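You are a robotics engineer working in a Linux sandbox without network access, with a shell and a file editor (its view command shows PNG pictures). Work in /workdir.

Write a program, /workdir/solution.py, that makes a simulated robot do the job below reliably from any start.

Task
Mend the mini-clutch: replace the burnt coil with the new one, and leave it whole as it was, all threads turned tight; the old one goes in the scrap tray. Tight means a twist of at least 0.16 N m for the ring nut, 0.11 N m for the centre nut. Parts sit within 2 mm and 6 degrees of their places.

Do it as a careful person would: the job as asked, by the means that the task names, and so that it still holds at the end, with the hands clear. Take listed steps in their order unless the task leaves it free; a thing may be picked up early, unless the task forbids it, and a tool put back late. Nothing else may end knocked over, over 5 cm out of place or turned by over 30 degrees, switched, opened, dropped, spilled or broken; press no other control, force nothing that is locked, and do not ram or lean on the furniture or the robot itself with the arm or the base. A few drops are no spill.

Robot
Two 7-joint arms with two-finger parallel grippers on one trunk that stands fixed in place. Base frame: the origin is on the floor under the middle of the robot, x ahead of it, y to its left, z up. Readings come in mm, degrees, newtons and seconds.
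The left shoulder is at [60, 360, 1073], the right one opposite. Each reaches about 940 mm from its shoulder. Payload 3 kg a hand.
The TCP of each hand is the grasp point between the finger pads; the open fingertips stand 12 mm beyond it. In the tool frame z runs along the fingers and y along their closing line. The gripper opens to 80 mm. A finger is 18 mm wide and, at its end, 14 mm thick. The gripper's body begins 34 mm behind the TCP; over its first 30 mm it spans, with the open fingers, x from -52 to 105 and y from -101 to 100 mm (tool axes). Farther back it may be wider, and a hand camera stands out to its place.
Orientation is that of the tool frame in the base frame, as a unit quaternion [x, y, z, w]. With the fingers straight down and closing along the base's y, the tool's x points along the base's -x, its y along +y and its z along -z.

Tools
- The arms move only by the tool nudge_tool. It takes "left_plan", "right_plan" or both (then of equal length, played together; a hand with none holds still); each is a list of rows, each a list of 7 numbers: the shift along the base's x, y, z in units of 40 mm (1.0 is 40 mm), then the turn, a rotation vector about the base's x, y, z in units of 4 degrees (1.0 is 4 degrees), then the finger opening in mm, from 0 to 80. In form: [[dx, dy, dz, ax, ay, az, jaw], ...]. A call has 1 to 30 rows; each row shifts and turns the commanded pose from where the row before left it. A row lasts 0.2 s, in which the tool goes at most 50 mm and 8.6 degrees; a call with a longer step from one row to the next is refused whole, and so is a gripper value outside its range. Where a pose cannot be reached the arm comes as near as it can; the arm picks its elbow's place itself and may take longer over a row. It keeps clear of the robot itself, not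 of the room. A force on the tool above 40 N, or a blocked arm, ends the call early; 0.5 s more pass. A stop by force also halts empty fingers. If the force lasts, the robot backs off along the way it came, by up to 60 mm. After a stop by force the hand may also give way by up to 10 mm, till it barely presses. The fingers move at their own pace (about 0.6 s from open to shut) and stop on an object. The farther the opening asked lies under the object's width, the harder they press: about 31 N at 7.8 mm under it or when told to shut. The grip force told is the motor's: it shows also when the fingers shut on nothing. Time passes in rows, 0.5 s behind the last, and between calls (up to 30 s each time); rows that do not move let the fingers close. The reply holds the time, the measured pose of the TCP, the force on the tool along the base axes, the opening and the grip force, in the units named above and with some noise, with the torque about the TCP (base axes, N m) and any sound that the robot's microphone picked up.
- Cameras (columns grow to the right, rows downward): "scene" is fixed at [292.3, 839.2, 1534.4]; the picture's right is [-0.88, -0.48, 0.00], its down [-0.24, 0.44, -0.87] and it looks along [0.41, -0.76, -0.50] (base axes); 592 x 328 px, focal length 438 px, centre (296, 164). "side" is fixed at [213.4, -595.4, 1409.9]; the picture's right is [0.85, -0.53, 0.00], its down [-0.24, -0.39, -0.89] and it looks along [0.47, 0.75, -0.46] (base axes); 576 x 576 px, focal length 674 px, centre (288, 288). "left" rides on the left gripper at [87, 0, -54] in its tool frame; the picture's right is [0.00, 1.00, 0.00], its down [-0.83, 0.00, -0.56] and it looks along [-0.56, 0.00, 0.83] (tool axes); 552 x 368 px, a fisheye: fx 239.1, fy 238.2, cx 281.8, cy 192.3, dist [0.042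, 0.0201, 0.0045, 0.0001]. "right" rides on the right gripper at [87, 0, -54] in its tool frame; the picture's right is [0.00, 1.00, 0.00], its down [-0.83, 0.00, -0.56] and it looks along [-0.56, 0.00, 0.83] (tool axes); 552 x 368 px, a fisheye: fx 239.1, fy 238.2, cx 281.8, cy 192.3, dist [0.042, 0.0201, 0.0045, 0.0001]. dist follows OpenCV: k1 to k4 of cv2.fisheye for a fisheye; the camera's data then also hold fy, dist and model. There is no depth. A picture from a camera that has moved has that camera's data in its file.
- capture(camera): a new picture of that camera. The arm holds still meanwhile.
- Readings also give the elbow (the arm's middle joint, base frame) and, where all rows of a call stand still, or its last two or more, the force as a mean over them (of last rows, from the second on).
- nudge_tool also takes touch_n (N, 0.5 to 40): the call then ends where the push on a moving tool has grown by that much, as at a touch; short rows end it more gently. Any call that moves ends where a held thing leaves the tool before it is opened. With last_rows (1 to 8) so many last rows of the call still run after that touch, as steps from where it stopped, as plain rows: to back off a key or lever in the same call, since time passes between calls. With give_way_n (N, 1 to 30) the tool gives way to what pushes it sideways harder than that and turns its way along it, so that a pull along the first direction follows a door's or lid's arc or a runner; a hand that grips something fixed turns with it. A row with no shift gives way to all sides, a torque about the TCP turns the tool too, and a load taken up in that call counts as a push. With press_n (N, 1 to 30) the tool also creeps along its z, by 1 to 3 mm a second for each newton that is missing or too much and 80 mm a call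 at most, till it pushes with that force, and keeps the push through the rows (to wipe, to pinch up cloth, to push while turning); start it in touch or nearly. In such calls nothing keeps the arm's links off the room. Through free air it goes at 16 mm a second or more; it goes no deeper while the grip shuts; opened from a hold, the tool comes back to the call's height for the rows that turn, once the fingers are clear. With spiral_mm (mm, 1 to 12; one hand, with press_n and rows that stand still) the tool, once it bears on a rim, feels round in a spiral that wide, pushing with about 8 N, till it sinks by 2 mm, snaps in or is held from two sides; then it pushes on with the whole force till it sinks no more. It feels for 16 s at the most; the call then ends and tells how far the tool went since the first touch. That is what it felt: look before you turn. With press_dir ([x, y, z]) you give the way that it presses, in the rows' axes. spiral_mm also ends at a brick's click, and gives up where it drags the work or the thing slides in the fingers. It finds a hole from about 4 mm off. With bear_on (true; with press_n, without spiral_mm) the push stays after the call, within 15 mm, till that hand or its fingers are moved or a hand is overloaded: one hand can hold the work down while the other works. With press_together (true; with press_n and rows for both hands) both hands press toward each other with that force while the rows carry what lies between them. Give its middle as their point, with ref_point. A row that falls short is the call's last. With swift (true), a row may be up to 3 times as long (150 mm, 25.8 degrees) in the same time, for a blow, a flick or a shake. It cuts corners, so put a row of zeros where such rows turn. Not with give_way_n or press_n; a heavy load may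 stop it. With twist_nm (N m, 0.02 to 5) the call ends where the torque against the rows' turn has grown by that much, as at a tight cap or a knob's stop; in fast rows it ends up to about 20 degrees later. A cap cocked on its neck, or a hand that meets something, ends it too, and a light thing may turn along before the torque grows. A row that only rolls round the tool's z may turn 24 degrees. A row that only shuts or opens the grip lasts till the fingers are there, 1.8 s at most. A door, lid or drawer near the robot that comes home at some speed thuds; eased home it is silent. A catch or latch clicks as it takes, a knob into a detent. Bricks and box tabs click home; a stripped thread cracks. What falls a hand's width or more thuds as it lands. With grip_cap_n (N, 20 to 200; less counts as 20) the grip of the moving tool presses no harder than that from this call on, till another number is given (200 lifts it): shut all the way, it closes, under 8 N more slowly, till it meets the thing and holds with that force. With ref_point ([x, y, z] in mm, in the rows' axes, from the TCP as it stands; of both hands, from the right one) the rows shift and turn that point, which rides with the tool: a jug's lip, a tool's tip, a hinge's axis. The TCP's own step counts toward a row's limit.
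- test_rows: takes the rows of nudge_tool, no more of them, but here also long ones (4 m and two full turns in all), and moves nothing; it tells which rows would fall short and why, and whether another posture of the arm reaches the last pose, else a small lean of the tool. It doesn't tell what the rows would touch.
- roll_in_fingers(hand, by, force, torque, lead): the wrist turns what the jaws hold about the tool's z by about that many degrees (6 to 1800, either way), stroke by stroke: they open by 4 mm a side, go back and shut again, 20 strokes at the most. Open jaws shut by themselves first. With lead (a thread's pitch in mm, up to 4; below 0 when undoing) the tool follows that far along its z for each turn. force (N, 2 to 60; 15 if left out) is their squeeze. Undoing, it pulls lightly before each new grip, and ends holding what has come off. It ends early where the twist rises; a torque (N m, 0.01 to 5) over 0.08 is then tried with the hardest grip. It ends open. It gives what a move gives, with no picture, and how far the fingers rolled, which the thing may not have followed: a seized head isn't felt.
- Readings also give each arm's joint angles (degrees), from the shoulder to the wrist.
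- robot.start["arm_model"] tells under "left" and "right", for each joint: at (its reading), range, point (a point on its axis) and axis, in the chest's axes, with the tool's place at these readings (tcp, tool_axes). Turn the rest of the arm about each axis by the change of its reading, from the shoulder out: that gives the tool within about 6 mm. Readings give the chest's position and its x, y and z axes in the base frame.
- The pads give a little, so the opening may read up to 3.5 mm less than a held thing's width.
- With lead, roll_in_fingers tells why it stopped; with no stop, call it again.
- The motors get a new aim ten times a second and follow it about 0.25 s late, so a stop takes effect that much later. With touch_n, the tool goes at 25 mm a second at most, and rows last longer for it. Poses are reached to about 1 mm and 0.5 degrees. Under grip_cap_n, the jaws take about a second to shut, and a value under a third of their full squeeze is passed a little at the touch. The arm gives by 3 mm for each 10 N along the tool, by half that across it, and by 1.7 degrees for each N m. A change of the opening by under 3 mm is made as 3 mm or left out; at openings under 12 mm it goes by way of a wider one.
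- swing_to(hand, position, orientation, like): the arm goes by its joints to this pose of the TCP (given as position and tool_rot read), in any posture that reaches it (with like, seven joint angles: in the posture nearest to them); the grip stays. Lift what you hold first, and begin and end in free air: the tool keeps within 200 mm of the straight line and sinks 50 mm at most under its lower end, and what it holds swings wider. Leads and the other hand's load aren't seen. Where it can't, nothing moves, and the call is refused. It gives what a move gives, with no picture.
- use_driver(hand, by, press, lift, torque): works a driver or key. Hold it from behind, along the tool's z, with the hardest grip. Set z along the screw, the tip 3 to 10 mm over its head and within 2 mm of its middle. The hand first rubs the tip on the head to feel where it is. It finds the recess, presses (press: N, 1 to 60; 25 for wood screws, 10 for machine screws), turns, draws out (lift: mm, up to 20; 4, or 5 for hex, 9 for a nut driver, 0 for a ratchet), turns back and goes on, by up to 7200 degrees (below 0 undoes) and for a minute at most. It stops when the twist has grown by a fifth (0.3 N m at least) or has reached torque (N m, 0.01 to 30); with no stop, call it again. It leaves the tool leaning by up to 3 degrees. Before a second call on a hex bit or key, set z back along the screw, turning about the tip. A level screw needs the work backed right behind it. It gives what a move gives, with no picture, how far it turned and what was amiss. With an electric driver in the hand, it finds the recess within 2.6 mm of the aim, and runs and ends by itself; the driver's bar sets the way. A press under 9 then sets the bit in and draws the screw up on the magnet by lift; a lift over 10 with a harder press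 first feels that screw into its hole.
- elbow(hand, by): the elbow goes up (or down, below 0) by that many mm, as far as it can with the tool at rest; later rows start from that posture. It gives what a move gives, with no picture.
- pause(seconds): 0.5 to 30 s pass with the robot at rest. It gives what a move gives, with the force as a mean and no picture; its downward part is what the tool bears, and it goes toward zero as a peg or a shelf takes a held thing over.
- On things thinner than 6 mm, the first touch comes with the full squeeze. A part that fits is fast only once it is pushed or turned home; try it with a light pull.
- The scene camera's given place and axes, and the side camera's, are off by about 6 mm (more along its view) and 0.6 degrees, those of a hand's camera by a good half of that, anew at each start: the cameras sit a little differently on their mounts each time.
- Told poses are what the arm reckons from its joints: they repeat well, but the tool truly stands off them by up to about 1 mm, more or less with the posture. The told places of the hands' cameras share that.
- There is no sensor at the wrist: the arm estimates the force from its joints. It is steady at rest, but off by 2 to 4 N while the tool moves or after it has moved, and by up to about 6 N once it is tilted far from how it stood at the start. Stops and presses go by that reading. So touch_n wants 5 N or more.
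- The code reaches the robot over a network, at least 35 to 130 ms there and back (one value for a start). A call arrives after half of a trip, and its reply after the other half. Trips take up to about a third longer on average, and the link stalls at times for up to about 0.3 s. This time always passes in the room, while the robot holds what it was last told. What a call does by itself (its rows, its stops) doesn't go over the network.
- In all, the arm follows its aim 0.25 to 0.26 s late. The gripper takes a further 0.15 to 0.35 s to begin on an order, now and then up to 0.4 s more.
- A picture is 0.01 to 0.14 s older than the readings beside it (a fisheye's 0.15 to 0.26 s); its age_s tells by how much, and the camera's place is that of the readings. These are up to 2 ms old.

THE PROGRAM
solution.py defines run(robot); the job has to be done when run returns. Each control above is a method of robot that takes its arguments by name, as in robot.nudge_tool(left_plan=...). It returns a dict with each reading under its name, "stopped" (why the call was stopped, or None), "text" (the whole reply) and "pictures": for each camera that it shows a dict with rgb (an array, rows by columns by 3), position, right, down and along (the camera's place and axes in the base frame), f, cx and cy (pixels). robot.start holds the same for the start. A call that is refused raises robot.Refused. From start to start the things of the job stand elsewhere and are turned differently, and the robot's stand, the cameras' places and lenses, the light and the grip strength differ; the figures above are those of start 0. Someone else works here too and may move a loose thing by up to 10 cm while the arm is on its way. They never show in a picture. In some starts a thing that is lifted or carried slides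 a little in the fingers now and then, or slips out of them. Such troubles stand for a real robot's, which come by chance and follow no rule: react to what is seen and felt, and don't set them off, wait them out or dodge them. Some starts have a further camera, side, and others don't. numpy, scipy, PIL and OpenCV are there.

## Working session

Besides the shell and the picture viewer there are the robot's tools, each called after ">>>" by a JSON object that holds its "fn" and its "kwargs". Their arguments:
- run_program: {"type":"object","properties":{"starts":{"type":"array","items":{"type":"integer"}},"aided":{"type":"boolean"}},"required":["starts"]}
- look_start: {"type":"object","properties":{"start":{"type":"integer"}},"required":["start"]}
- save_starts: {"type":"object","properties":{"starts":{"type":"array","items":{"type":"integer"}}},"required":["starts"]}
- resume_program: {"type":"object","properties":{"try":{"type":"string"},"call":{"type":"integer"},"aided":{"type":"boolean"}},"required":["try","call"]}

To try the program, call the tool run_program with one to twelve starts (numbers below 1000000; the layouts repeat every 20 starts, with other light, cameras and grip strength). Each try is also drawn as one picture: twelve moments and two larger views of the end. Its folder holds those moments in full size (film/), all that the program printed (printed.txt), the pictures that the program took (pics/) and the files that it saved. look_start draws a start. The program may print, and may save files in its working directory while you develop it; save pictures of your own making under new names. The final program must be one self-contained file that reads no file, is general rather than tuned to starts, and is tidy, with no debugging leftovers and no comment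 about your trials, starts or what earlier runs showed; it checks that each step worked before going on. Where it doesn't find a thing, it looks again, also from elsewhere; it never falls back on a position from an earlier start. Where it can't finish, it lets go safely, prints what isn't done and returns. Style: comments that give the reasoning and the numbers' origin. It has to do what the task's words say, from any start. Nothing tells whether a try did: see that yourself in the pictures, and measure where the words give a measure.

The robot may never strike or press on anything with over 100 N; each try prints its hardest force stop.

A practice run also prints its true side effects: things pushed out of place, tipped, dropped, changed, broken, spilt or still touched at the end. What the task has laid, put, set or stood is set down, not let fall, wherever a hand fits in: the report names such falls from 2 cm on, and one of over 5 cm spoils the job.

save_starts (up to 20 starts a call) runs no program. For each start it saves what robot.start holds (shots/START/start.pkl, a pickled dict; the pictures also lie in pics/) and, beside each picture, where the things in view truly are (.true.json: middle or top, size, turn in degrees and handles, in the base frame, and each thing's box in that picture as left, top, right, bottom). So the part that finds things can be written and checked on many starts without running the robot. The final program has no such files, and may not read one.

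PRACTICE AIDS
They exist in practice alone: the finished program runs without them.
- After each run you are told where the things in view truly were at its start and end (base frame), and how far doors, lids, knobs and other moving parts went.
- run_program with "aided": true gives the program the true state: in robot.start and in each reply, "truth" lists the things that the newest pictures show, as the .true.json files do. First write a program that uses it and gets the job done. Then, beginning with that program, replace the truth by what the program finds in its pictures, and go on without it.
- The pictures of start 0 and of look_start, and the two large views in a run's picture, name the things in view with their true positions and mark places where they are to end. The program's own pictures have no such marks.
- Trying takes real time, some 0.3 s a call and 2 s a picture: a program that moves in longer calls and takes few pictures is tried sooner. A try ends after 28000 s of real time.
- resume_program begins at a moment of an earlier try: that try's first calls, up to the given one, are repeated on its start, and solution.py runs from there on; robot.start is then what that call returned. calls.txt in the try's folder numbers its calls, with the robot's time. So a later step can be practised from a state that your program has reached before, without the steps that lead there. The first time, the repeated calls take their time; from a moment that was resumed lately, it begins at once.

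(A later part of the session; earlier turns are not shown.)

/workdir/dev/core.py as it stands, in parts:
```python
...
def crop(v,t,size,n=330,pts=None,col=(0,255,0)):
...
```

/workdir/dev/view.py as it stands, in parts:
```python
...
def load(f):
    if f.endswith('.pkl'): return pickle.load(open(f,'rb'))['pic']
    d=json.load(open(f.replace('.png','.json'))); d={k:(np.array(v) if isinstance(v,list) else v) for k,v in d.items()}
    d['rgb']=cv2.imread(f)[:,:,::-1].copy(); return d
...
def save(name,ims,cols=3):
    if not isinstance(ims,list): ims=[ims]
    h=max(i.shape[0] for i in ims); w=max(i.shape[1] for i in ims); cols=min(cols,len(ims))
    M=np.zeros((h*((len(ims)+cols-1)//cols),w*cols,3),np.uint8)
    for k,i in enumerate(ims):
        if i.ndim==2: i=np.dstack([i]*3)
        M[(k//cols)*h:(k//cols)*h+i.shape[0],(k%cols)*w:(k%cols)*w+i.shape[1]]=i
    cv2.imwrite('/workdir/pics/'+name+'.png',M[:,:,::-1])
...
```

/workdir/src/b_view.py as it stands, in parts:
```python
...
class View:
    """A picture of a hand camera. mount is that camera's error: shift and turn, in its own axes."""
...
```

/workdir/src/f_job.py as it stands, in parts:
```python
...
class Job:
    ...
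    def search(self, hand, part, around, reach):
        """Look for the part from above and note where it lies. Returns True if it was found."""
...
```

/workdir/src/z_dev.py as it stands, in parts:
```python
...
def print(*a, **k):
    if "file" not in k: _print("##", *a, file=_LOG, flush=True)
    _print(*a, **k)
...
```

>>> {"fn": "run_program", "kwargs": {"starts": [21,24,27,33,35,39,42,46], "aided": true}}

```text
start 21: the program ran to its end; ended at 910 s after 480 calls; force stops 0; side effects: none; picture: runs/035_start21/film.png
truly, at the start (base frame, mm): new coil middle [791.0, -103.0, 852.0], turned -96.0 degrees; six-rib pulley middle [720.0, 90.0, 992.0], turned -90.0 degrees; clutch plate middle [720.0, 90.0, 1013.0], turned -90.0 degrees; dust cap middle [720.0, 90.0, 1036.0], turned -90.0 degrees; burnt coil middle [705.0, 90.0, 982.0], turned -90.0 degrees; scrap top [615.0, -140.0, 844.0], turned -90.0 degrees
truly, at the end (base frame, mm): new coil middle [705.0, 90.0, 982.0], turned -90.0 degrees; six-rib pulley middle [720.0, 90.0, 992.0], turned -90.0 degrees; clutch plate middle [720.0, 90.0, 1013.0], turned -90.0 degrees; dust cap middle [720.0, 90.0, 1036.0], turned -90.0 degrees; burnt coil middle [618.0, -131.0, 856.0], turned -100.0 degrees; scrap top [615.0, -140.0, 844.0], turned -90.0 degrees; scrap tray middle [615.0, -140.0, 855.0], turned -90.0 degrees
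truly, parts that move: spare ring pliers grip turns from 0 (shut) to 9 (open) degrees: -0 at the start, -0 to -0 on the way, -0 at the end
The clutch is whole again with the new coil, and the burnt one is in the tray.

start 24: the program ran to its end; ended at 928 s after 469 calls; force stops 0; side effects: none; picture: runs/035_start24/film.png
truly, at the start (base frame, mm): new coil middle [770.0, -92.0, 852.0], turned -101.0 degrees; six-rib pulley middle [720.0, 90.0, 992.0], turned -90.0 degrees; clutch plate middle [720.0, 90.0, 1013.0], turned -90.0 degrees; dust cap middle [720.0, 90.0, 1036.0], turned -90.0 degrees; burnt coil middle [705.0, 90.0, 982.0], turned -90.0 degrees; scrap top [615.0, -140.0, 844.0], turned -90.0 degrees
truly, at the end (base frame, mm): new coil middle [706.0, 90.0, 982.0], turned -90.0 degrees; six-rib pulley middle [720.0, 90.0, 992.0], turned -90.0 degrees; clutch plate middle [720.0, 90.0, 1013.0], turned -90.0 degrees; dust cap middle [720.0, 90.0, 1036.0], turned -90.0 degrees; burnt coil middle [618.0, -131.0, 856.0], turned -100.0 degrees; scrap top [615.0, -140.0, 844.0], turned -90.0 degrees; scrap tray middle [615.0, -140.0, 855.0], turned -90.0 degrees
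truly, parts that move: spare ring pliers grip turns from 0 (shut) to 9 (open) degrees: -0 at the start, -0 to -0 on the way, -0 at the end
The clutch is whole again with the new coil, and the burnt one is in the tray.

start 27: the program ran to its end; ended at 923 s after 489 calls; force stops 0; side effects: none; picture: runs/035_start27/film.png
truly, at the start (base frame, mm): new coil middle [768.0, -64.0, 852.0], turned -116.0 degrees; six-rib pulley middle [720.0, 140.0, 992.0], turned -90.0 degrees; clutch plate middle [720.0, 140.0, 1013.0], turned -90.0 degrees; dust cap middle [720.0, 140.0, 1036.0], turned -90.0 degrees; burnt coil middle [705.0, 140.0, 982.0], turned -90.0 degrees; scrap top [615.0, -90.0, 844.0], turned -90.0 degrees
truly, at the end (base frame, mm): new coil middle [705.0, 140.0, 982.0], turned -90.0 degrees; six-rib pulley middle [720.0, 140.0, 992.0], turned -90.0 degrees; clutch plate middle [720.0, 140.0, 1013.0], turned -90.0 degrees; dust cap middle [720.0, 140.0, 1036.0], turned -90.0 degrees; burnt coil middle [617.0, -81.0, 856.0], turned -100.0 degrees; scrap top [615.0, -90.0, 844.0], turned -90.0 degrees; scrap tray middle [615.0, -90.0, 855.0], turned -90.0 degrees
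truly, parts that move: spare ring pliers grip turns from 0 (shut) to 9 (open) degrees: -0 at the start, -0 to -0 on the way, -0 at the end
the ring nut slipped out of the fingers; trying again
the clutch plate slipped out of the fingers; trying again
The clutch is whole again with the new coil, and the burnt one is in the tray.

start 33: the program ran to its end; ended at 895 s after 454 calls; force stops 0; side effects: none; picture: runs/035_start33/film.png
truly, at the start (base frame, mm): new coil middle [765.0, -143.0, 852.0], turned -87.0 degrees; six-rib pulley middle [720.0, 90.0, 992.0], turned -90.0 degrees; clutch plate middle [720.0, 90.0, 1013.0], turned -90.0 degrees; dust cap middle [720.0, 90.0, 1036.0], turned -90.0 degrees; burnt coil middle [705.0, 90.0, 982.0], turned -90.0 degrees; scrap top [615.0, -140.0, 844.0], turned -90.0 degrees
truly, at the end (base frame, mm): new coil middle [705.0, 90.0, 982.0], turned -90.0 degrees; six-rib pulley middle [720.0, 90.0, 992.0], turned -90.0 degrees; clutch plate middle [720.0, 90.0, 1013.0], turned -92.0 degrees; dust cap middle [720.0, 90.0, 1036.0], turned -90.0 degrees; burnt coil middle [618.0, -134.0, 856.0], turned -100.0 degrees; scrap top [615.0, -140.0, 844.0], turned -90.0 degrees; scrap tray middle [615.0, -140.0, 855.0], turned -90.0 degrees
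truly, parts that move: spare ring pliers grip turns from 0 (shut) to 9 (open) degrees: -0 at the start, -0 to -0 on the way, -0 at the end
The clutch is whole again with the new coil, and the burnt one is in the tray.

start 35: the program ran to its end; ended at 794 s after 430 calls; force stops 0; side effects: none; picture: runs/035_start35/film.png
truly, at the start (base frame, mm): new coil middle [784.0, -188.0, 852.0], turned -112.0 degrees; six-rib pulley middle [720.0, 40.0, 992.0], turned -90.0 degrees; clutch plate middle [720.0, 40.0, 1013.0], turned -90.0 degrees; dust cap middle [720.0, 40.0, 1036.0], turned -90.0 degrees; burnt coil middle [705.0, 40.0, 982.0], turned -90.0 degrees; scrap top [615.0, -190.0, 844.0], turned -90.0 degrees
truly, at the end (base frame, mm): 
truly, parts that move: spare ring pliers grip turns from 0 (shut) to 9 (open) degrees: -0 at the start, -0 to -0 on the way, -0 at the end
the dust cap slipped out of the fingers; trying again
the clutch plate slipped out of the fingers; trying again
the clutch plate has been moved; trying again
the clutch plate has been moved; trying again
the clutch plate has been moved; trying again
the clutch plate has been moved; trying again
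the clutch plate has been moved; trying again
Stopped: six tries with the clutch plate have failed.
Not done: fit the clutch plate; fit the centre nut; fit the dust cap; clear the left hand.

start 39: the program ran to its end; ended at 990 s after 521 calls; force stops 1, the hardest at 40 N; side effects: none; picture: runs/035_start39/film.png
truly, at the start (base frame, mm): new coil middle [759.0, -140.0, 852.0], turned -83.0 degrees; six-rib pulley middle [720.0, 90.0, 992.0], turned -90.0 degrees; clutch plate middle [720.0, 90.0, 1013.0], turned -90.0 degrees; dust cap middle [720.0, 90.0, 1036.0], turned -90.0 degrees; burnt coil middle [705.0, 90.0, 982.0], turned -90.0 degrees; scrap top [615.0, -140.0, 844.0], turned -90.0 degrees
truly, at the end (base frame, mm): new coil middle [706.0, 90.0, 982.0], turned -90.0 degrees; six-rib pulley middle [720.0, 90.0, 992.0], turned -91.0 degrees; clutch plate middle [720.0, 90.0, 1013.0], turned -89.0 degrees; dust cap middle [720.0, 90.0, 1036.0], turned -90.0 degrees; burnt coil middle [618.0, -133.0, 856.0], turned -100.0 degrees; scrap top [615.0, -140.0, 844.0], turned -90.0 degrees; scrap tray middle [615.0, -140.0, 855.0], turned -90.0 degrees
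truly, parts that move: spare ring pliers grip turns from 0 (shut) to 9 (open) degrees: -0 at the start, -0 to -0 on the way, -0 at the end
the ring nut slipped out of the fingers; trying again
the pulley slipped out of the fingers; trying again
the clutch plate slipped out of the fingers; trying again
The clutch is whole again with the new coil, and the burnt one is in the tray.

start 42: the program ran to its end; ended at 902 s after 452 calls; force stops 0; side effects: none; picture: runs/035_start42/film.png
truly, at the start (base frame, mm): new coil middle [783.0, -143.0, 852.0], turned -87.0 degrees; six-rib pulley middle [720.0, 90.0, 992.0], turned -90.0 degrees; clutch plate middle [720.0, 90.0, 1013.0], turned -90.0 degrees; dust cap middle [720.0, 90.0, 1036.0], turned -90.0 degrees; burnt coil middle [705.0, 90.0, 982.0], turned -90.0 degrees; scrap top [615.0, -140.0, 844.0], turned -90.0 degrees
truly, at the end (base frame, mm): new coil middle [705.0, 90.0, 982.0], turned -89.0 degrees; six-rib pulley middle [720.0, 90.0, 992.0], turned -90.0 degrees; clutch plate middle [720.0, 90.0, 1013.0], turned -90.0 degrees; dust cap middle [720.0, 90.0, 1036.0], turned -91.0 degrees; burnt coil middle [615.0, -130.0, 856.0], turned -100.0 degrees; scrap top [615.0, -140.0, 844.0], turned -90.0 degrees; scrap tray middle [615.0, -140.0, 855.0], turned -90.0 degrees
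truly, parts that move: spare ring pliers grip turns from 0 (shut) to 9 (open) degrees: -0 at the start, -0 to -0 on the way, -0 at the end
The clutch is whole again with the new coil, and the burnt one is in the tray.

start 46: the program ran to its end; ended at 911 s after 472 calls; force stops 1, the hardest at 40 N; side effects: none; picture: runs/035_start46/film.png
truly, at the start (base frame, mm): new coil middle [758.0, -65.0, 852.0], turned -91.0 degrees; six-rib pulley middle [720.0, 90.0, 992.0], turned -90.0 degrees; clutch plate middle [720.0, 90.0, 1013.0], turned -90.0 degrees; dust cap middle [720.0, 90.0, 1036.0], turned -90.0 degrees; burnt coil middle [705.0, 90.0, 982.0], turned -90.0 degrees; scrap top [615.0, -140.0, 844.0], turned -90.0 degrees; scrap tray middle [615.0, -140.0, 855.0], turned -90.0 degrees
truly, at the end (base frame, mm): new coil middle [706.0, 90.0, 982.0], turned -90.0 degrees; six-rib pulley middle [720.0, 90.0, 992.0], turned -90.0 degrees; clutch plate middle [720.0, 90.0, 1013.0], turned -91.0 degrees; dust cap middle [720.0, 90.0, 1036.0], turned -90.0 degrees; burnt coil middle [611.0, -132.0, 856.0], turned -100.0 degrees; scrap top [615.0, -140.0, 844.0], turned -90.0 degrees; scrap tray middle [615.0, -140.0, 855.0], turned -90.0 degrees
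truly, parts that move: spare ring pliers grip turns from 0 (shut) to 9 (open) degrees: -0 at the start, -0 to -0 on the way, -0 at the end
The clutch is whole again with the new coil, and the burnt one is in the tray.
```

```bash
cd /workdir && n=$(grep -n "clutch plate slipped" runs/035_start35/log.txt | head -1 | cut -d: -f1); sed -n "$((n-6)),$((n+32))p" runs/035_start35/log.txt | cut -c1-250
```

```text
390 t=736.9 settle<grasp clutchplate l n=2 d=[ 0.5  0.4 -0.5] jaw=72  p=[584.5, 340.1, 883.4] ypr=[0.1 0.  0. ] F=[1.1, 1.5, -1.1] T=0.11 w=72.2 g=0.0  
391 t=738.9 feel_down<grasp clutchplate l n=7 d=[ -0.4  -0.3 -18.9] jaw=72 {'touch_n': 7} p=[583.6, 339.7, 865.2] ypr=[0.1 0.  0. ] F=[1.7, 1.0, -1.0] T=0.11 w=72.2 g=0.0  
392 t=741.0 shut<clasp clutchplate l n=2 d=[ 0.5  0.1 -0.7] jaw=0 {'grip_cap_n': 200} p=[584.1, 339.9, 863.7] ypr=[0.1 0.  0. ] F=[-0.7, 2.0, -0.9] T=0.02 w=57.7 g=36.7  
   >> grasp clutch plate ahead -0.05 w 57.7
393 t=742.3 pick_from_table<_carry2 clutchplate l n=4 d=[ 0.  0. 50.] jaw=0  p=[583.9, 339.9, 913.6] ypr=[0.1 0.1 0. ] F=[2.5, 2.4, -5.6] T=-0.07 w=57.7 g=37.3  
394 t=744.9 settle<lower clutchplate l n=20 d=[ 135.9 -299.9  161. ] jaw=0  p=[625.5, 246.8, 1101.8] ypr=[0.9 0.3 0.1] F=[0.9, 1.4, -1.0] T=0.09 w=0.0 g=27.4 stopped in row 10 (left hand): the held thing left the tool; the commanded pose is now the m
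## the clutch plate slipped out of the fingers; trying again
395 t=746.8 trace<_carry2 clutchplate l n=4 d=[0. 0. 0.] jaw=72  p=[625.4, 246.9, 1101.9] ypr=[0.9 0.3 0.1] F=[1.1, 0.6, -1.1] T=0.07 w=72.2 g=0.1  
396 t=748.4 look_around<search clutchplate l n=5 d=[0.  0.  0.7] jaw=72  p=[625.3, 247.2, 1103.1] ypr=[-0.1  0.3  0.1] F=[2.9, 1.3, -1.6] T=-0.09 w=72.2 g=0.0  
397 capture left _carry2-trace-search-look_around_clutchplate []
   >> fit_edges [619.3  158.25] 0.42
   >> find_part clutch plate None
398 t=750.3 look_around<search clutchplate l n=6 d=[ 0. 90.  0.] jaw=72  p=[625.6, 337.6, 1102.3] ypr=[-0.1  0.3  0.1] F=[0.8, 1.2, -1.8] T=0.04 w=72.2 g=0.0  
399 capture left _carry2-trace-search-look_around_clutchplate []
   >> fit_edges [623.4  139.65] 0.39
   >> find_part clutch plate None
400 t=752.4 look_around<search clutchplate l n=7 d=[-70. -90.   0.] jaw=72  p=[555.1, 247.1, 1102.7] ypr=[-0.1  0.2  0.1] F=[1.7, 2.5, -1.5] T=-0.01 w=72.2 g=0.0  
401 capture left _carry2-trace-search-look_around_clutchplate []
   >> fit_edges [620.5  157.75] 0.41
   >> find_part clutch plate None
402 t=754.5 look_around<search clutchplate l n=7 d=[ 70. -90.   0.] jaw=72  p=[625.4, 157.3, 1102.3] ypr=[ 0.  -0.2  0. ] F=[0.3, 3.0, -0.8] T=0.06 w=72.2 g=0.1  
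403 capture left _carry2-trace-search-look_around_clutchplate []
   >> fit_edges [618.6  157.05] 0.73
   >> find_part clutch plate [618.6  157.05]
   >> turn_between -46
   >> best_yaw clutch plate [-75.    17.32]
404 t=757.8 pick_from_table<_carry2 clutchplate l n=13 d=[-6.9  0.2  0. ] jaw=72  p=[618.9, 157.1, 1102.9] ypr=[-75.   -0.2  -0.1] F=[0.9, 2.8, -0.3] T=-0.03 w=72.2 g=0.1  
405 t=759.7 look_closely<pick_from_table clutchplate l n=7 d=[   0.     0.  -193.7] jaw=72  p=[618.4, 157.4, 908.3] ypr=[-75.   -0.2  -0.1] F=[1.7, 4.0, -1.2] T=0.0 w=72.2 g=0.0  
406 capture left _carry2-pick_from_table-look_closely_clutchplate []
   >> fit_edges [625.55 149.75] 0.29
   >> find_part clutch plate None
407 t=762.8 look_around<search clutchplate l n=12 d=[  0.    0.  193.7] jaw=72  p=[618.2, 157.5, 1102.6] ypr=[-0.1 -0.1  0.1] F=[-0.1, 4.0, -1.4] T=0.08 w=72.2 g=0.1  
408 capture left _carry2-pick_from_table-search-look_around_clutchplate []
   >> fit_edges [618.5  157.95] 0.73
   >> find_part clutch plate [618.5  157.95]
   >> turn_between 54
## the clutch plate has been moved; trying again
   >> best_yaw clutch plate [-75.    18.22]
409 t=764.9 pick_from_table<_carry2 clutchplate l n=7 d=[-0.1  0.9  0. ] jaw=72  p=[619.3, 158.0, 1102.8] ypr=[-75.    0.1   0.1] F=[1.5, 3.3, -0.7] T=-0.14 w=72.2 g=0.0  
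```

```bash
cd /workdir && for s in 39 46; do grep -n -B4 -A6 -E "stopped in row.*(force|40)" runs/035_start$s/log.txt | cut -c1-330; echo; done; grep -h "left the tool" runs/035_*/log.txt | cut -c1-200
```

```text
61-51 t=89.8 centre_on<find_peg  l n=20 d=[ -33.4    5.2 -220.7] jaw=35  p=[596.6, 154.7, 881.4] ypr=[-72.8  -0.    0.2] F=[-0.3, 0.7, 1.5] T=0.08 w=35.2 g=0.0  
62-52 t=92.0 feel_down<centre_on  l n=8 d=[  0.    0.  -22.8] jaw=35 {'touch_n': 7} p=[596.5, 155.0, 858.3] ypr=[-72.8  -0.    0.2] F=[0.7, -1.0, 0.8] T=0.12 w=35.2 g=0.1  
63-53 t=93.5 shut<centre_on  l n=2 d=[-0.3  0.2  0.4] jaw=0 {'grip_cap_n': 200} p=[594.7, 154.5, 859.3] ypr=[-72.9   0.    0. ] F=[-4.0, -0.4, 4.4] T=-0.16 w=18.7 g=38.9  
64-54 t=95.1 centre_on<find_peg  l n=1 d=[0. 0. 0.] jaw=35  p=[594.7, 154.5, 859.4] ypr=[-72.9   0.    0. ] F=[1.4, -0.6, 0.7] T=0.06 w=34.8 g=0.0  
65:55 t=96.5 shut<centre_on  l n=2 d=[-0.1  0.2 -0.7] jaw=0 {'grip_cap_n': 200} p=[594.4, 155.2, 858.0] ypr=[-73.    0.1  -0.1] F=[1.1, 0.0, 0.2] T=0.0 w=18.7 g=38.9 stopped in row 2 (left hand): the force on the tool passed its limit at 40 N (the readings are from after the stop); the commanded pose is now the mea ['stops so fa
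66-56 t=97.5 centre_on<find_peg  l n=1 d=[0. 0. 0.] jaw=35  p=[594.4, 155.2, 858.0] ypr=[-73.    0.1  -0.1] F=[1.4, -0.2, 0.1] T=0.01 w=34.8 g=0.1  ['stops so far: 1, the hardest at 40 N']
67-57 t=99.5 centre_on<find_peg  l n=7 d=[ 0.2 -0.6 23.5] jaw=35  p=[594.4, 154.5, 881.5] ypr=[17.5 -0.1 -0.2] F=[0.3, 0.5, 0.6] T=0.04 w=34.8 g=0.0  ['stops so far: 1, the hardest at 40 N']
68-58 t=101.7 feel_down<centre_on  l n=8 d=[  0.    0.  -22.8] jaw=35 {'touch_n': 7} p=[594.6, 154.5, 858.3] ypr=[17.  -0.1 -0.2] F=[-0.2, -1.3, 1.9] T=0.1 w=34.8 g=0.1  ['stops so far: 1, the hardest at 40 N']
69-59 t=103.3 shut<centre_on  l n=2 d=[-0.   0.1  0.4] jaw=0 {'grip_cap_n': 200} p=[594.4, 155.0, 858.4] ypr=[17.  -0.1 -0.1] F=[-0.2, 0.5, 0.9] T=-0.09 w=18.7 g=39.0  ['stops so far: 1, the hardest at 40 N']
70-60 t=104.6 centre_on<find_peg  l n=1 d=[0. 0. 0.] jaw=35  p=[594.5, 155.0, 858.4] ypr=[17.   0.4 -0.3] F=[-0.2, -0.5, 0.8] T=0.05 w=34.8 g=0.0  ['stops so far: 1, the hardest at 40 N']
71-   >> centre_on shim's peg [594.46 155.02]
--
222-189 t=392.7 regrip<unscrew ringnut l n=15 d=[ 0.  0. -3.] jaw=52  p=[719.4, 89.8, 1032.7] ypr=[144.1  -0.2   0.1] F=[-0.1, -1.3, -0.5] T=-0.05 w=51.7 g=0.1  ['stops so far: 1, the hardest at 40 N']
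223-190 t=394.7 shut<clasp ringnut l n=2 d=[ 0.2  0.1 -1. ] jaw=0 {'grip_cap_n': 200} p=[719.3, 90.1, 1031.3] ypr=[144.6  -0.2   0.1] F=[-0.7, 0.2, 0.8] T=-0.01 w=40.9 g=38.5  ['stops so far: 1, the hardest at 40 N']
224-191 t=398.7 unscrew<pick_from_shaft ringnut l n=17 d=[0.  0.  4.2] jaw=0  p=[719.7, 89.6, 1036.1] ypr=[84.6  0.   0. ] F=[0.4, 0.9, -1.5] T=-0.08 w=40.9 g=38.5  ['stops so far: 1, the hardest at 40 N']
225-192 t=400.1 pick_from_shaft<_carry2 ringnut l n=4 d=[ 0.  0. 31.] jaw=0  p=[719.5, 89.4, 1067.4] ypr=[84.6  0.   0. ] F=[1.4, -0.4, -2.9] T=-0.03 w=41.8 g=0.1  ['stops so far: 1, the hardest at 40 N']
226:193 t=400.7 park<_carry2 ringnut l n=15 d=[ 10.6 203.2  35.2] jaw=0  p=[719.4, 89.3, 1071.9] ypr=[84.6  0.   0. ] F=[-0.7, 0.3, -1.3] T=-0.15 w=30.8 g=0.1 stopped in row 1 (left hand): the held thing left the tool; the commanded pose is now the measured one ['stops so far: 1, the hardest at 40 N']
227-## the ring nut slipped out of the fingers; trying again
228-194 t=402.7 trace<_carry2 ringnut l n=4 d=[0. 0. 0.] jaw=55  p=[719.3, 89.2, 1071.9] ypr=[84.6  0.   0. ] F=[-0.5, 0.1, -1.4] T=-0.15 w=55.0 g=0.0  ['stops so far: 1, the hardest at 40 N']
229-195 t=404.9 look_around<search ringnut l n=8 d=[ 0.   0.  30.3] jaw=55  p=[719.5, 89.4, 1102.1] ypr=[-0.   0.1 -0.2] F=[0.2, -1.0, 0.8] T=-0.13 w=55.0 g=0.1  ['stops so far: 1, the hardest at 40 N']
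230-196 capture left _carry2-trace-search-look_around_ringnut [('ring nut', [720.0, 90.0, 1022.0], 151.0, 0)]
231-   >> find_part ring nut None
232-197 t=407.1 look_around<search ringnut l n=6 d=[ 0. 90.  0.] jaw=55  p=[719.3, 179.6, 1102.7] ypr=[ 0.1  0.1 -0.2] F=[0.5, -1.0, 0.3] T=0.05 w=55.0 g=0.0  ['stops so far: 1, the hardest at 40 N']
--
271-227 t=455.7 settle<grasp pulley l n=2 d=[ 0.1 -0.3 -1.5] jaw=65  p=[719.6, 89.8, 1025.2] ypr=[ 0.3 -0.   0.1] F=[0.0, 0.0, 1.9] T=-0.1 w=64.7 g=0.0  ['stops so far: 1, the hardest at 40 N']
272-228 t=457.3 feel_down<grasp pulley l n=5 d=[  0.    0.1 -12. ] jaw=65 {'touch_n': 7} p=[719.2, 90.0, 1013.3] ypr=[0.3 0.1 0.1] F=[1.4, -0.9, 2.5] T=0.0 w=64.7 g=0.1  ['stops so far: 1, the hardest at 40 N']
273-229 t=459.2 shut<clasp pulley l n=2 d=[ 0.4 -0.1 -0.1] jaw=0 {'grip_cap_n': 200} p=[719.8, 90.1, 1013.2] ypr=[ 0.3 -0.   0.1] F=[1.6, -1.0, 0.5] T=-0.05 w=50.8 g=38.7  ['stops so far: 1, the hardest at 40 N']
274-   >> grasp pulley ahead -0.2 w 50.8
275:230 t=461.3 pick_from_shaft<_carry2 pulley l n=10 d=[ 0.  0. 77.] jaw=0  p=[719.6, 89.7, 1050.8] ypr=[0.3 0.1 0. ] F=[1.2, 0.4, -0.3] T=-0.04 w=7.3 g=38.8 stopped in row 5 (left hand): the held thing left the tool; the commanded pose is now the measured one ['stops so far: 1, the hardest at 40 N']
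276-## the pulley slipped out of the fingers; trying again
277-231 t=463.5 trace<_carry2 pulley l n=4 d=[0. 0. 0.] jaw=65  p=[719.7, 89.8, 1050.8] ypr=[0.3 0.1 0. ] F=[1.1, 0.4, -0.4] T=-0.04 w=64.5 g=0.1  ['stops so far: 1, the hardest at 40 N']
278-232 t=465.1 look_around<search pulley l n=5 d=[ 0.   0.  51.4] jaw=65  p=[720.0, 89.7, 1102.2] ypr=[-0.1 -0.  -0.1] F=[1.0, 1.3, -0.2] T=0.08 w=64.5 g=0.1  ['stops so far: 1, the hardest at 40 N']
279-233 capture left _carry2-trace-search-look_around_pulley [('six-rib pulley', [720.0, 90.0, 992.0], -90.0, 0)]
280-   >> find_part pulley None
281-234 t=467.1 look_around<search pulley l n=6 d=[ 0. 90.  0.] jaw=65  p=[719.5, 179.5, 1101.6] ypr=[-0.1 -0.  -0.1] F=[0.9, -1.6, 1.5] T=0.04 w=64.5 g=0.1  ['stops so far: 1, the hardest at 40 N']
--
521-413 t=789.5 settle<grasp clutchplate l n=2 d=[-0.1 -0.2 -1.6] jaw=72  p=[582.1, 388.6, 885.5] ypr=[ 0.1 -0.   0.3] F=[0.3, 0.4, 0.8] T=0.1 w=71.5 g=0.0  ['stops so far: 1, the hardest at 40 N']
522-414 t=791.7 feel_down<grasp clutchplate l n=8 d=[ -0.2  -0.2 -21.3] jaw=72 {'touch_n': 7} p=[582.0, 388.7, 863.1] ypr=[0.1 0.1 0.3] F=[0.7, -0.6, 2.1] T=0.01 w=71.5 g=0.0  ['stops so far: 1, the hardest at 40 N']
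523-415 t=793.8 shut<clasp clutchplate l n=2 d=[-0.1 -0.2  1.1] jaw=0 {'grip_cap_n': 200} p=[581.8, 388.3, 864.9] ypr=[0.1 0.1 0.5] F=[0.6, 0.3, 0.1] T=-0.05 w=57.9 g=39.1  ['stops so far: 1, the hardest at 40 N']
524-   >> grasp clutch plate ahead 0.05 w 57.9
525:416 t=795.4 pick_from_table<_carry2 clutchplate l n=4 d=[ 0.  0. 50.] jaw=0  p=[581.3, 388.5, 914.6] ypr=[ 0.2 -0.   0.2] F=[-0.4, -0.4, -0.6] T=0.02 w=33.0 g=0.2 stopped in row 4 (left hand): the held thing left the tool; the commanded pose is now the measured one ['stops so far: 1, the hardest at 40 N']
526-## the clutch plate slipped out of the fingers; trying again
527-417 t=797.4 trace<_carry2 clutchplate l n=4 d=[0. 0. 0.] jaw=72  p=[581.5, 388.6, 914.6] ypr=[ 0.2 -0.   0.2] F=[0.0, 0.0, 0.5] T=0.05 w=71.9 g=0.1  ['stops so far: 1, the hardest at 40 N']
528-418 t=800.0 look_around<search clutchplate l n=10 d=[  0.    0.  187.6] jaw=72  p=[581.4, 389.0, 1102.4] ypr=[ 0.2 -0.   0.2] F=[2.1, -2.3, -0.2] T=-0.07 w=71.9 g=0.1  ['stops so far: 1, the hardest at 40 N']
529-419 capture left _carry2-trace-search-look_around_clutchplate [('clutch plate', [590.0, 381.0, 853.0], -90.0, 0)]
530-   >> fit_edges [591.6  381.05] 0.86
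531-   >> find_part clutch plate [591.6  381.05]

352-286 t=554.9 release<fit pulley l n=1 d=[0. 0. 0.] jaw=65  p=[719.5, 90.7, 1014.2] ypr=[0. 0. 0.] F=[-1.7, -1.1, 0.2] T=0.15 w=64.8 g=0.1  
353-287 t=557.0 top_of<fit pulley l n=5 d=[ 0.6  0.  16.7] jaw=36  p=[719.5, 90.6, 1030.7] ypr=[0. 0. 0.] F=[-0.3, 0.2, 0.6] T=-0.13 w=35.8 g=0.2  
354-288 t=559.0 feel_down<top_of pulley l n=6 d=[  0.   0. -16.] jaw=36 {'touch_n': 6} p=[719.5, 90.8, 1021.6] ypr=[ 0.1 -0.   0.1] F=[-0.2, -0.9, -0.2] T=-0.07 w=35.8 g=0.0 TOUCH 
355-289 t=560.3 feel_down<top_of pulley l n=4 d=[ 0.6 -0.1 -6.8] jaw=36 {'touch_n': 6} p=[719.4, 90.4, 1020.5] ypr=[0. 0. 0.] F=[0.0, 0.1, 0.0] T=-0.03 w=35.8 g=0.0 TOUCH 
356:290 t=561.1 feel_down<top_of pulley l n=2 d=[ 0.7  0.3 -5.7] jaw=36 {'touch_n': 6} p=[719.3, 90.4, 1020.8] ypr=[0. 0. 0.] F=[0.0, -0.4, 0.5] T=-0.06 w=35.8 g=0.1 stopped in row 2 (left hand): the force on the tool passed its limit at 40 N (the readings are from after the stop); the commanded pose is now the mea ['stops so fa
357-291 t=564.5 press<top_of pulley l n=14 d=[0. 0. 0.] jaw=36 {'press_n': 8} p=[719.2, 90.4, 1020.5] ypr=[ 0.  -0.1  0. ] F=[-1.6, 0.4, 8.5] T=-0.07 w=35.8 g=0.2  ['stops so far: 1, the hardest at 40 N']
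358-292 t=565.9 press<top_of pulley l n=4 d=[ 0.   0.  17.6] jaw=36  p=[719.1, 90.5, 1033.5] ypr=[0. 0. 0.] F=[-1.6, -0.5, -0.6] T=0.03 w=35.8 g=0.0  ['stops so far: 1, the hardest at 40 N']
359-   >> top_of pulley -0.3
360-   >> best_yaw ring nut [ 0.   20.49]
361-293 t=568.7 pick_from_table<_carry2 ringnut l n=10 d=[-27.1 204.1  69. ] jaw=55  p=[692.5, 294.9, 1101.9] ypr=[-0.1 -0.  -0.1] F=[0.0, -1.2, -0.5] T=0.08 w=54.7 g=0.1  ['stops so far: 1, the hardest at 40 N']
362-294 t=570.9 look_closely<pick_from_table ringnut l n=8 d=[   0.     0.  -210.7] jaw=55  p=[692.4, 294.4, 891.3] ypr=[-0.1 -0.  -0.1] F=[-0.9, 0.2, -0.2] T=-0.05 w=54.7 g=0.1  ['stops so far: 1, the hardest at 40 N']

298 t=566.5 settle<lower ringnut l n=22 d=[  29.5 -204.4  161. ] jaw=0  p=[690.8, 345.5, 1014.4] ypr=[ 0.5 -0.5 -0.1] F=[-2.1, 1.2, -0.6] T=-0.06 w=0.0 g=21.8 stopped in row 4 (left hand): the held th
390 t=740.2 settle<lower clutchplate l n=20 d=[ 134.7 -299.4  161. ] jaw=0  p=[585.5, 440.0, 1081.6] ypr=[ 0.1  0.  -0.3] F=[-0.4, -1.1, -1.8] T=-0.06 w=0.0 g=20.5 stopped in row 6 (left hand): the he
68 t=116.3 settle<lower dustcap l n=14 d=[ -42.2    0.  -236.5] jaw=0  p=[552.9, 199.9, 1008.2] ypr=[ 0.2  0.2 -0.1] F=[-1.2, 2.8, -1.8] T=0.0 w=0.0 g=28.7 stopped in row 7 (left hand): the held thing
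394 t=744.9 settle<lower clutchplate l n=20 d=[ 135.9 -299.9  161. ] jaw=0  p=[625.5, 246.8, 1101.8] ypr=[0.9 0.3 0.1] F=[0.9, 1.4, -1.0] T=0.09 w=0.0 g=27.4 stopped in row 10 (left hand): the held th
193 t=400.7 park<_carry2 ringnut l n=15 d=[ 10.6 203.2  35.2] jaw=0  p=[719.4, 89.3, 1071.9] ypr=[84.6  0.   0. ] F=[-0.7, 0.3, -1.3] T=-0.15 w=30.8 g=0.1 stopped in row 1 (left hand): the held thing 
230 t=461.3 pick_from_shaft<_carry2 pulley l n=10 d=[ 0.  0. 77.] jaw=0  p=[719.6, 89.7, 1050.8] ypr=[0.3 0.1 0. ] F=[1.2, 0.4, -0.3] T=-0.04 w=7.3 g=38.8 stopped in row 5 (left hand): the held thing 
416 t=795.4 pick_from_table<_carry2 clutchplate l n=4 d=[ 0.  0. 50.] jaw=0  p=[581.3, 388.5, 914.6] ypr=[ 0.2 -0.   0.2] F=[-0.4, -0.4, -0.6] T=0.02 w=33.0 g=0.2 stopped in row 4 (left hand): the hel
```

```bash
cd /workdir && cat > /tmp/t.py <<'E'
exec(open('/workdir/dev/core.py').read())
import re
def mount(run,side):
    ls=[l for l in open(run+'/log.txt') if '>> calibrate [' in l]
    return np.array(re.findall(r'-?\d+\.?\d*',ls[side=='right'].split(']')[0]),float)[:6]
run='runs/035_start35'; ims=[]
for n in (397,403,406):
    d=pickle.load(open(glob.glob(f'{run}/c{n}_*.pkl')[0],'rb')); v=View(d['pic'],mount(run,'left'))
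    ims.append(crop(v,[619,157,853],260,420)); print([t for t in d.get('truth',[]) if 'plate' in t['name']])
save('drop35',ims)
E
python3 /tmp/t.py; cat >> dev/core.py <<'E'
import re
def mount(run,side):
    ls=[l for l in open(run+'/log.txt') if '>> calibrate [' in l]
    return np.array(re.findall(r'-?\d+\.?\d*',ls[side=='right'].split(']')[0]),float)[:6]
def view_n(run,n):
    d=pickle.load(open(glob.glob(f'{run}/c{n:03d}_*.pkl')[0],'rb')); return View(d['pic'],mount(run,d['camera'])),d
E
```

```text
[]
[]
[]
```

View /workdir/pics/drop35.png

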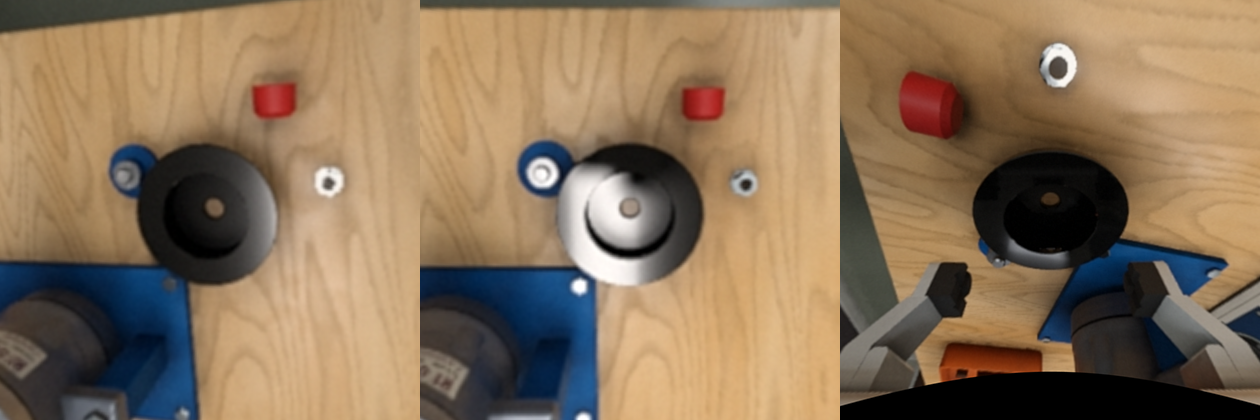

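```bash
cd /workdir && cat > dev/tight.py <<'E'
import re,sys,glob
for run in sys.argv[1:]:
    cur=[]
    for l in open(run+'/log.txt'):
        if ' tighten<' in l:
            m=re.search(r'T=(\S+) w=(\S+) g=(\S+)',l); cur.append(tuple(map(float,m.groups())))
        if '>> tighten' in l:
            idle=float(l.split()[-1])
            print(run[-7:],' '.join(l.split()[2:5]),'idle %.2f'%idle,'g',cur[0][2],' '.join('%d'%round(100*(t-idle)) for t,w,g in cur), '| w',' '.join('%.1f'%w for t,w,g in cur[-5:])); cur=[]
E
python3 dev/tight.py runs/035_*; grep -h -E ">> (top_of|lower)" runs/035_*/log.txt | sort | awk '{k=$2" "$3" "$4; if ($3=="pulley") k=$2" "$3; a[k]=a[k]" "$NF} END{for(k in a) print k, a[k]}' | sort
```

```text
start21 ring nut True idle 0.03 g 34.7 3 -11 15 7 15 31 49 50 | w 40.6 40.6 40.6 40.3 40.6
start21 centre nut True idle 0.11 g 27.1 4 -11 -3 -2 9 -1 -1 13 28 13 | w 13.1 12.2 12.2 12.5 13.4
start24 ring nut True idle 0.13 g 38.1 3 2 -6 7 22 40 34 51 | w 40.8 40.8 40.7 40.4 40.7
start24 centre nut True idle 0.14 g 27.6 6 6 5 3 19 36 14 | w 12.2 12.2 12.3 12.8 13.5
start27 ring nut True idle -0.13 g 29.3 -6 -7 8 15 31 30 41 42 | w 40.9 40.9 40.6 40.6 40.9
start27 centre nut True idle -0.09 g 28.9 5 -4 -4 -4 8 23 13 | w 12.2 12.2 12.2 12.6 13.6
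start33 ring nut True idle 0.04 g 31.9 10 4 8 5 19 20 32 48 | w 40.9 40.9 40.9 40.6 41.2
start33 centre nut True idle 0.19 g 31.9 -10 -9 -31 -18 -5 -7 13 14 | w 12.2 12.2 12.2 12.3 13.2
start35 ring nut True idle -0.04 g 36.7 6 -6 6 3 24 46 36 34 | w 41.1 41.1 41.1 40.3 40.7
start39 ring nut True idle -0.10 g 38.7 1 2 8 12 21 30 44 61 | w 40.7 40.7 40.7 40.5 40.7
start39 centre nut True idle -0.05 g 28.6 0 10 3 8 18 22 25 | w 12.1 12.1 12.3 12.8 13.4
start42 ring nut True idle 0.07 g 36.5 4 -3 -2 7 19 26 43 37 | w 40.6 40.6 40.6 40.4 40.8
start42 centre nut True idle 0.08 g 27.7 14 -18 4 -4 10 7 4 | w 12.2 12.2 12.4 13.0 13.6
start46 ring nut True idle 0.04 g 38.4 -2 14 3 -3 20 14 18 39 10 13 38 | w 40.5 40.7 40.7 40.5 40.7
start46 centre nut True idle 0.11 g 27.7 -12 -19 -10 -9 18 0 3 | w 12.2 12.2 12.3 12.9 13.6
lower burnt coil  -0.5 -0.5 0.0 0.1 0.2 0.3 0.9 1.0
lower centre nut  -0.2 -0.2 -0.3 -0.3 -0.4 -0.6 -0.7 -0.8 -1.1 0.0 0.1 0.1 0.3 0.7 1.3
lower clutch plate  -0.0 -0.3 -0.6 -0.8 -0.8 -0.9 -1.0 -1.1 -1.1 0.2 0.3 0.5 1.0 1.2 2.3
lower dust cap  -0.3 -0.4 -0.5 -0.5 -0.6 -1.0 0.1 0.1 0.3 0.4 0.5 0.6 0.6 0.7 0.7
lower gap shim  -0.3 -0.4 -0.6 -0.7 -0.8 0.0 0.2 0.2 0.2 0.3 0.3 0.3 0.4 0.5 1.0 1.2
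lower new coil  -0.0 -0.1 -0.2 -0.3 -0.4 -0.6 -0.7 4.1
lower pulley  -0.1 -0.1 -0.1 -0.2 -0.2 -0.6 -0.6 0.0 0.2 0.3 0.5 0.6 0.7 1.0 1.0 2.9
lower ring nut  -0.2 -0.2 -0.3 -0.5 -0.6 -0.8 0.0 0.1 0.2 0.2 0.2 0.4 0.4 1.0 1.0 1.3
top_of clutch plate  -0.2 -0.2 -0.26 -0.29 -0.3 -0.47 -0.5 -0.7 -0.81 -1.24 0.0 0.0 0.01 0.1 0.1
top_of dust cap  -0.2 -0.2 -0.3 -0.3 -0.4 -0.5 0.0
top_of gap shim  -0.1 -0.3 -0.3 -0.3 -0.4 -0.4 -0.4 -0.4 -0.4 -0.4 -0.5 -0.5 -0.6 -0.7 -0.8 -0.8
top_of pulley  -0.3 -0.3 -0.3 -0.4 -0.4 -0.6 -0.7 -0.9
top_of ring nut  -0.2 -0.3 0.0 0.1 0.1 0.1 0.2 0.2
```

```bash
cd /workdir && grep -h -o "heard[^']*" runs/035_*/log.txt runs/025_*/log.txt | sort | uniq -c; grep -h "heard" runs/035_*/log.txt | awk '{print $3,$4}' | sort | uniq -c; grep -B12 -A8 ">> lower new coil above 4.1" runs/035_*/log.txt | cut -c1-260
```

```text
     14 heard: pop
     11 heard: snap
      4 heard: thud
      8 pick_from_shaft<_carry2 dustcap
      7 press<top_of dustcap
      2 settle<lower clutchplate
      1 settle<lower dustcap
      1 settle<lower ringnut
runs/035_start35/log.txt-269 t=505.4 settle<grasp newcoil r n=2 d=[ 0.6 -0.1 -1.9] jaw=80  p=[790.8, -193.2, 882.7] ypr=[-172.8   31.8   -0.6] F=[0.9, 0.8, 1.3] T=0.0 w=79.9 g=0.1  
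runs/035_start35/log.txt-270 t=506.3 settle<grasp newcoil r n=2 d=[ 0.2 -0.4 -0.9] jaw=80  p=[791.2, -194.5, 882.6] ypr=[-172.8   31.8   -0.6] F=[0.5, 0.1, 1.1] T=0.03 w=79.9 g=0.0  
runs/035_start35/log.txt-271 t=507.3 settle<grasp newcoil r n=2 d=[-0.2  0.9 -0.3] jaw=80  p=[790.9, -193.3, 881.6] ypr=[-172.8   31.8   -0.6] F=[0.5, -0.1, 0.7] T=0.05 w=79.9 g=0.0  
runs/035_start35/log.txt-272 t=508.3 settle<grasp newcoil r n=2 d=[ 0.1 -0.3  0.2] jaw=80  p=[790.9, -193.4, 881.6] ypr=[-172.8   31.8   -0.6] F=[0.6, -0.1, 0.7] T=0.04 w=79.9 g=0.2  
runs/035_start35/log.txt-273 t=510.2 feel_down<grasp newcoil r n=7 d=[  0.1  -0.2 -20.9] jaw=80 {'touch_n': 7} p=[790.9, -193.7, 861.2] ypr=[-172.8   31.8   -0.6] F=[0.7, 0.8, 1.0] T=-0.1 w=79.9 g=0.1  
runs/035_start35/log.txt-274 t=511.6 shut<clasp newcoil r n=2 d=[ 0.1  0.1 -0.5] jaw=0 {'grip_cap_n': 200} p=[791.4, -193.3, 860.8] ypr=[-173.    31.8   -0.6] F=[0.3, 0.8, 0.5] T=-0.09 w=72.9 g=36.9  
runs/035_start35/log.txt-   >> grasp new coil ahead -6.11 w 72.9
runs/035_start35/log.txt-275 t=513.0 pick_from_table<_carry2 newcoil r n=4 d=[ 0.  0. 50.] jaw=0  p=[791.8, -193.3, 910.2] ypr=[-173.    31.7   -0.5] F=[0.9, -0.1, -4.1] T=-0.05 w=72.9 g=36.9  
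runs/035_start35/log.txt-276 t=517.1 settle<lower newcoil r n=18 d=[-76.6 230.6 161. ] jaw=0  p=[715.1, 37.4, 1071.8] ypr=[-150.2   31.8   -0.3] F=[0.8, 0.3, -2.7] T=-0.04 w=72.9 g=37.5  
runs/035_start35/log.txt-277 t=518.1 settle<lower newcoil r n=2 d=[-0.7 -0.5 -1.6] jaw=0  p=[714.2, 36.8, 1070.1] ypr=[-150.2   31.8   -0.3] F=[0.3, -0.1, -2.9] T=-0.04 w=72.9 g=36.7  
runs/035_start35/log.txt-278 t=524.5 feel_down<lower newcoil r n=29 d=[  0.2   0.1 -85.4] jaw=0 {'touch_n': 9} p=[714.6, 37.1, 994.9] ypr=[-150.    31.8   -0.2] F=[1.0, 0.9, -0.3] T=-0.05 w=72.9 g=37.0 TOUCH 
runs/035_start35/log.txt-279 t=526.1 feel_down<lower newcoil r n=5 d=[ -0.2  -0.2 -10.2] jaw=0 {'touch_n': 9} p=[714.4, 37.0, 994.8] ypr=[-150.1   31.7   -0.1] F=[1.0, 0.9, -1.0] T=-0.09 w=72.9 g=37.1 TOUCH 
runs/035_start35/log.txt:   >> lower new coil above 4.1
runs/035_start35/log.txt-280 t=527.2 release<fit newcoil r n=1 d=[0. 0. 0.] jaw=80  p=[714.5, 37.0, 995.1] ypr=[-150.    31.8   -0.2] F=[0.6, 0.8, 1.3] T=-0.17 w=79.9 g=0.2  
runs/035_start35/log.txt-281 t=531.8 stand_aside  r n=19 d=[-154.5 -357.1  137.7] jaw=80  p=[559.5, -320.7, 1131.5] ypr=[-150.4   31.7   -0.4] F=[-0.4, 0.9, 0.7] T=-0.13 w=79.9 g=0.1  
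runs/035_start35/log.txt-   >> best_yaw pulley [ 0.   30.26]
runs/035_start35/log.txt-282 t=534.2 pick_from_table<_carry2 pulley l n=9 d=[173.6 -60.8 -30. ] jaw=65  p=[733.5, 338.7, 1102.2] ypr=[-0.2 -0.1 -0.1] F=[-0.4, -0.1, -0.5] T=-0.04 w=64.8 g=0.0  
runs/035_start35/log.txt-283 t=536.2 look_closely<pick_from_table pulley l n=7 d=[   0.     0.  -186.7] jaw=65  p=[733.5, 339.3, 915.6] ypr=[-0.2 -0.1 -0.1] F=[-0.3, 1.6, -2.7] T=0.02 w=64.8 g=0.1  
runs/035_start35/log.txt-284 capture left _carry2-pick_from_table-look_closely_pulley [('six-rib pulley', [734.0, 339.0, 856.0], -90.0, 0)]
runs/035_start35/log.txt-   >> fit_edges [734.5  338.35] 0.89
runs/035_start35/log.txt-   >> find_part pulley [734.5  338.35]
```

```bash
cd /workdir && for s in 21 24 27 33 35 39 42 46; do echo "== $s: $(grep -c 'settle<lower' runs/035_start$s/log.txt) settle calls; feel_down<lower per part: $(grep 'feel_down<lower' runs/035_start$s/log.txt | awk '{print $4}' | uniq -c | awk '{printf "%s:%s ",$2,$1}')"; grep -h "^[0-9]* t=.* lower<" runs/035_start$s/log.txt | awk '{print "   lift:",$4}' | uniq -c; done; grep -h ">> best_yaw\|>> plug_heading\|>> turn_between" runs/035_start21/log.txt
```

```text
== 21: 59 settle calls; feel_down<lower per part: dustcap:2 centrenut:2 clutchplate:2 gapshim:2 ringnut:2 pulley:2 burntcoil:2 newcoil:2 pulley:2 ringnut:2 gapshim:2 clutchplate:2 centrenut:2 dustcap:2 
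== 24: 60 settle calls; feel_down<lower per part: dustcap:2 centrenut:2 clutchplate:2 gapshim:2 ringnut:2 pulley:2 burntcoil:2 newcoil:2 pulley:2 ringnut:2 gapshim:4 clutchplate:1 centrenut:2 dustcap:2 
      1    lift: gapshim
== 27: 55 settle calls; feel_down<lower per part: dustcap:2 centrenut:2 clutchplate:2 gapshim:2 ringnut:2 pulley:2 burntcoil:2 newcoil:2 pulley:2 ringnut:2 gapshim:2 clutchplate:2 centrenut:2 dustcap:2 
== 33: 57 settle calls; feel_down<lower per part: dustcap:2 centrenut:2 clutchplate:2 gapshim:2 ringnut:2 pulley:2 burntcoil:2 newcoil:2 pulley:2 ringnut:2 gapshim:1 clutchplate:2 centrenut:2 dustcap:2 
== 35: 41 settle calls; feel_down<lower per part: dustcap:2 centrenut:2 clutchplate:2 gapshim:2 ringnut:2 pulley:2 burntcoil:2 newcoil:2 pulley:2 ringnut:2 gapshim:2 
== 39: 56 settle calls; feel_down<lower per part: dustcap:2 centrenut:2 clutchplate:2 gapshim:2 ringnut:2 pulley:2 burntcoil:2 newcoil:2 pulley:2 ringnut:2 gapshim:2 clutchplate:2 centrenut:2 dustcap:2 
== 42: 56 settle calls; feel_down<lower per part: dustcap:2 centrenut:2 clutchplate:2 gapshim:2 ringnut:2 pulley:2 burntcoil:2 newcoil:2 pulley:2 ringnut:2 gapshim:2 clutchplate:3 centrenut:2 dustcap:2 
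== 46: 63 settle calls; feel_down<lower per part: dustcap:2 centrenut:2 clutchplate:2 gapshim:2 ringnut:2 pulley:2 burntcoil:2 newcoil:1 pulley:2 ringnut:2 gapshim:2 clutchplate:2 centrenut:2 dustcap:2 
   >> plug_heading 174.19999999999996
   >> best_yaw new coil [204.2   34.26]
   >> plug_heading 173.79999999999995
   >> plug_heading 173.99999999999997
   >> best_yaw pulley [ 0.   26.18]
   >> best_yaw ring nut [ 0.   20.39]
   >> best_yaw gap shim [-45.    13.88]
   >> best_yaw clutch plate [-15.    27.65]
   >> turn_between 0
   >> turn_between 0
   >> best_yaw centre nut [-30.  17.]
   >> best_yaw dust cap [ 0.   -3.66]
```

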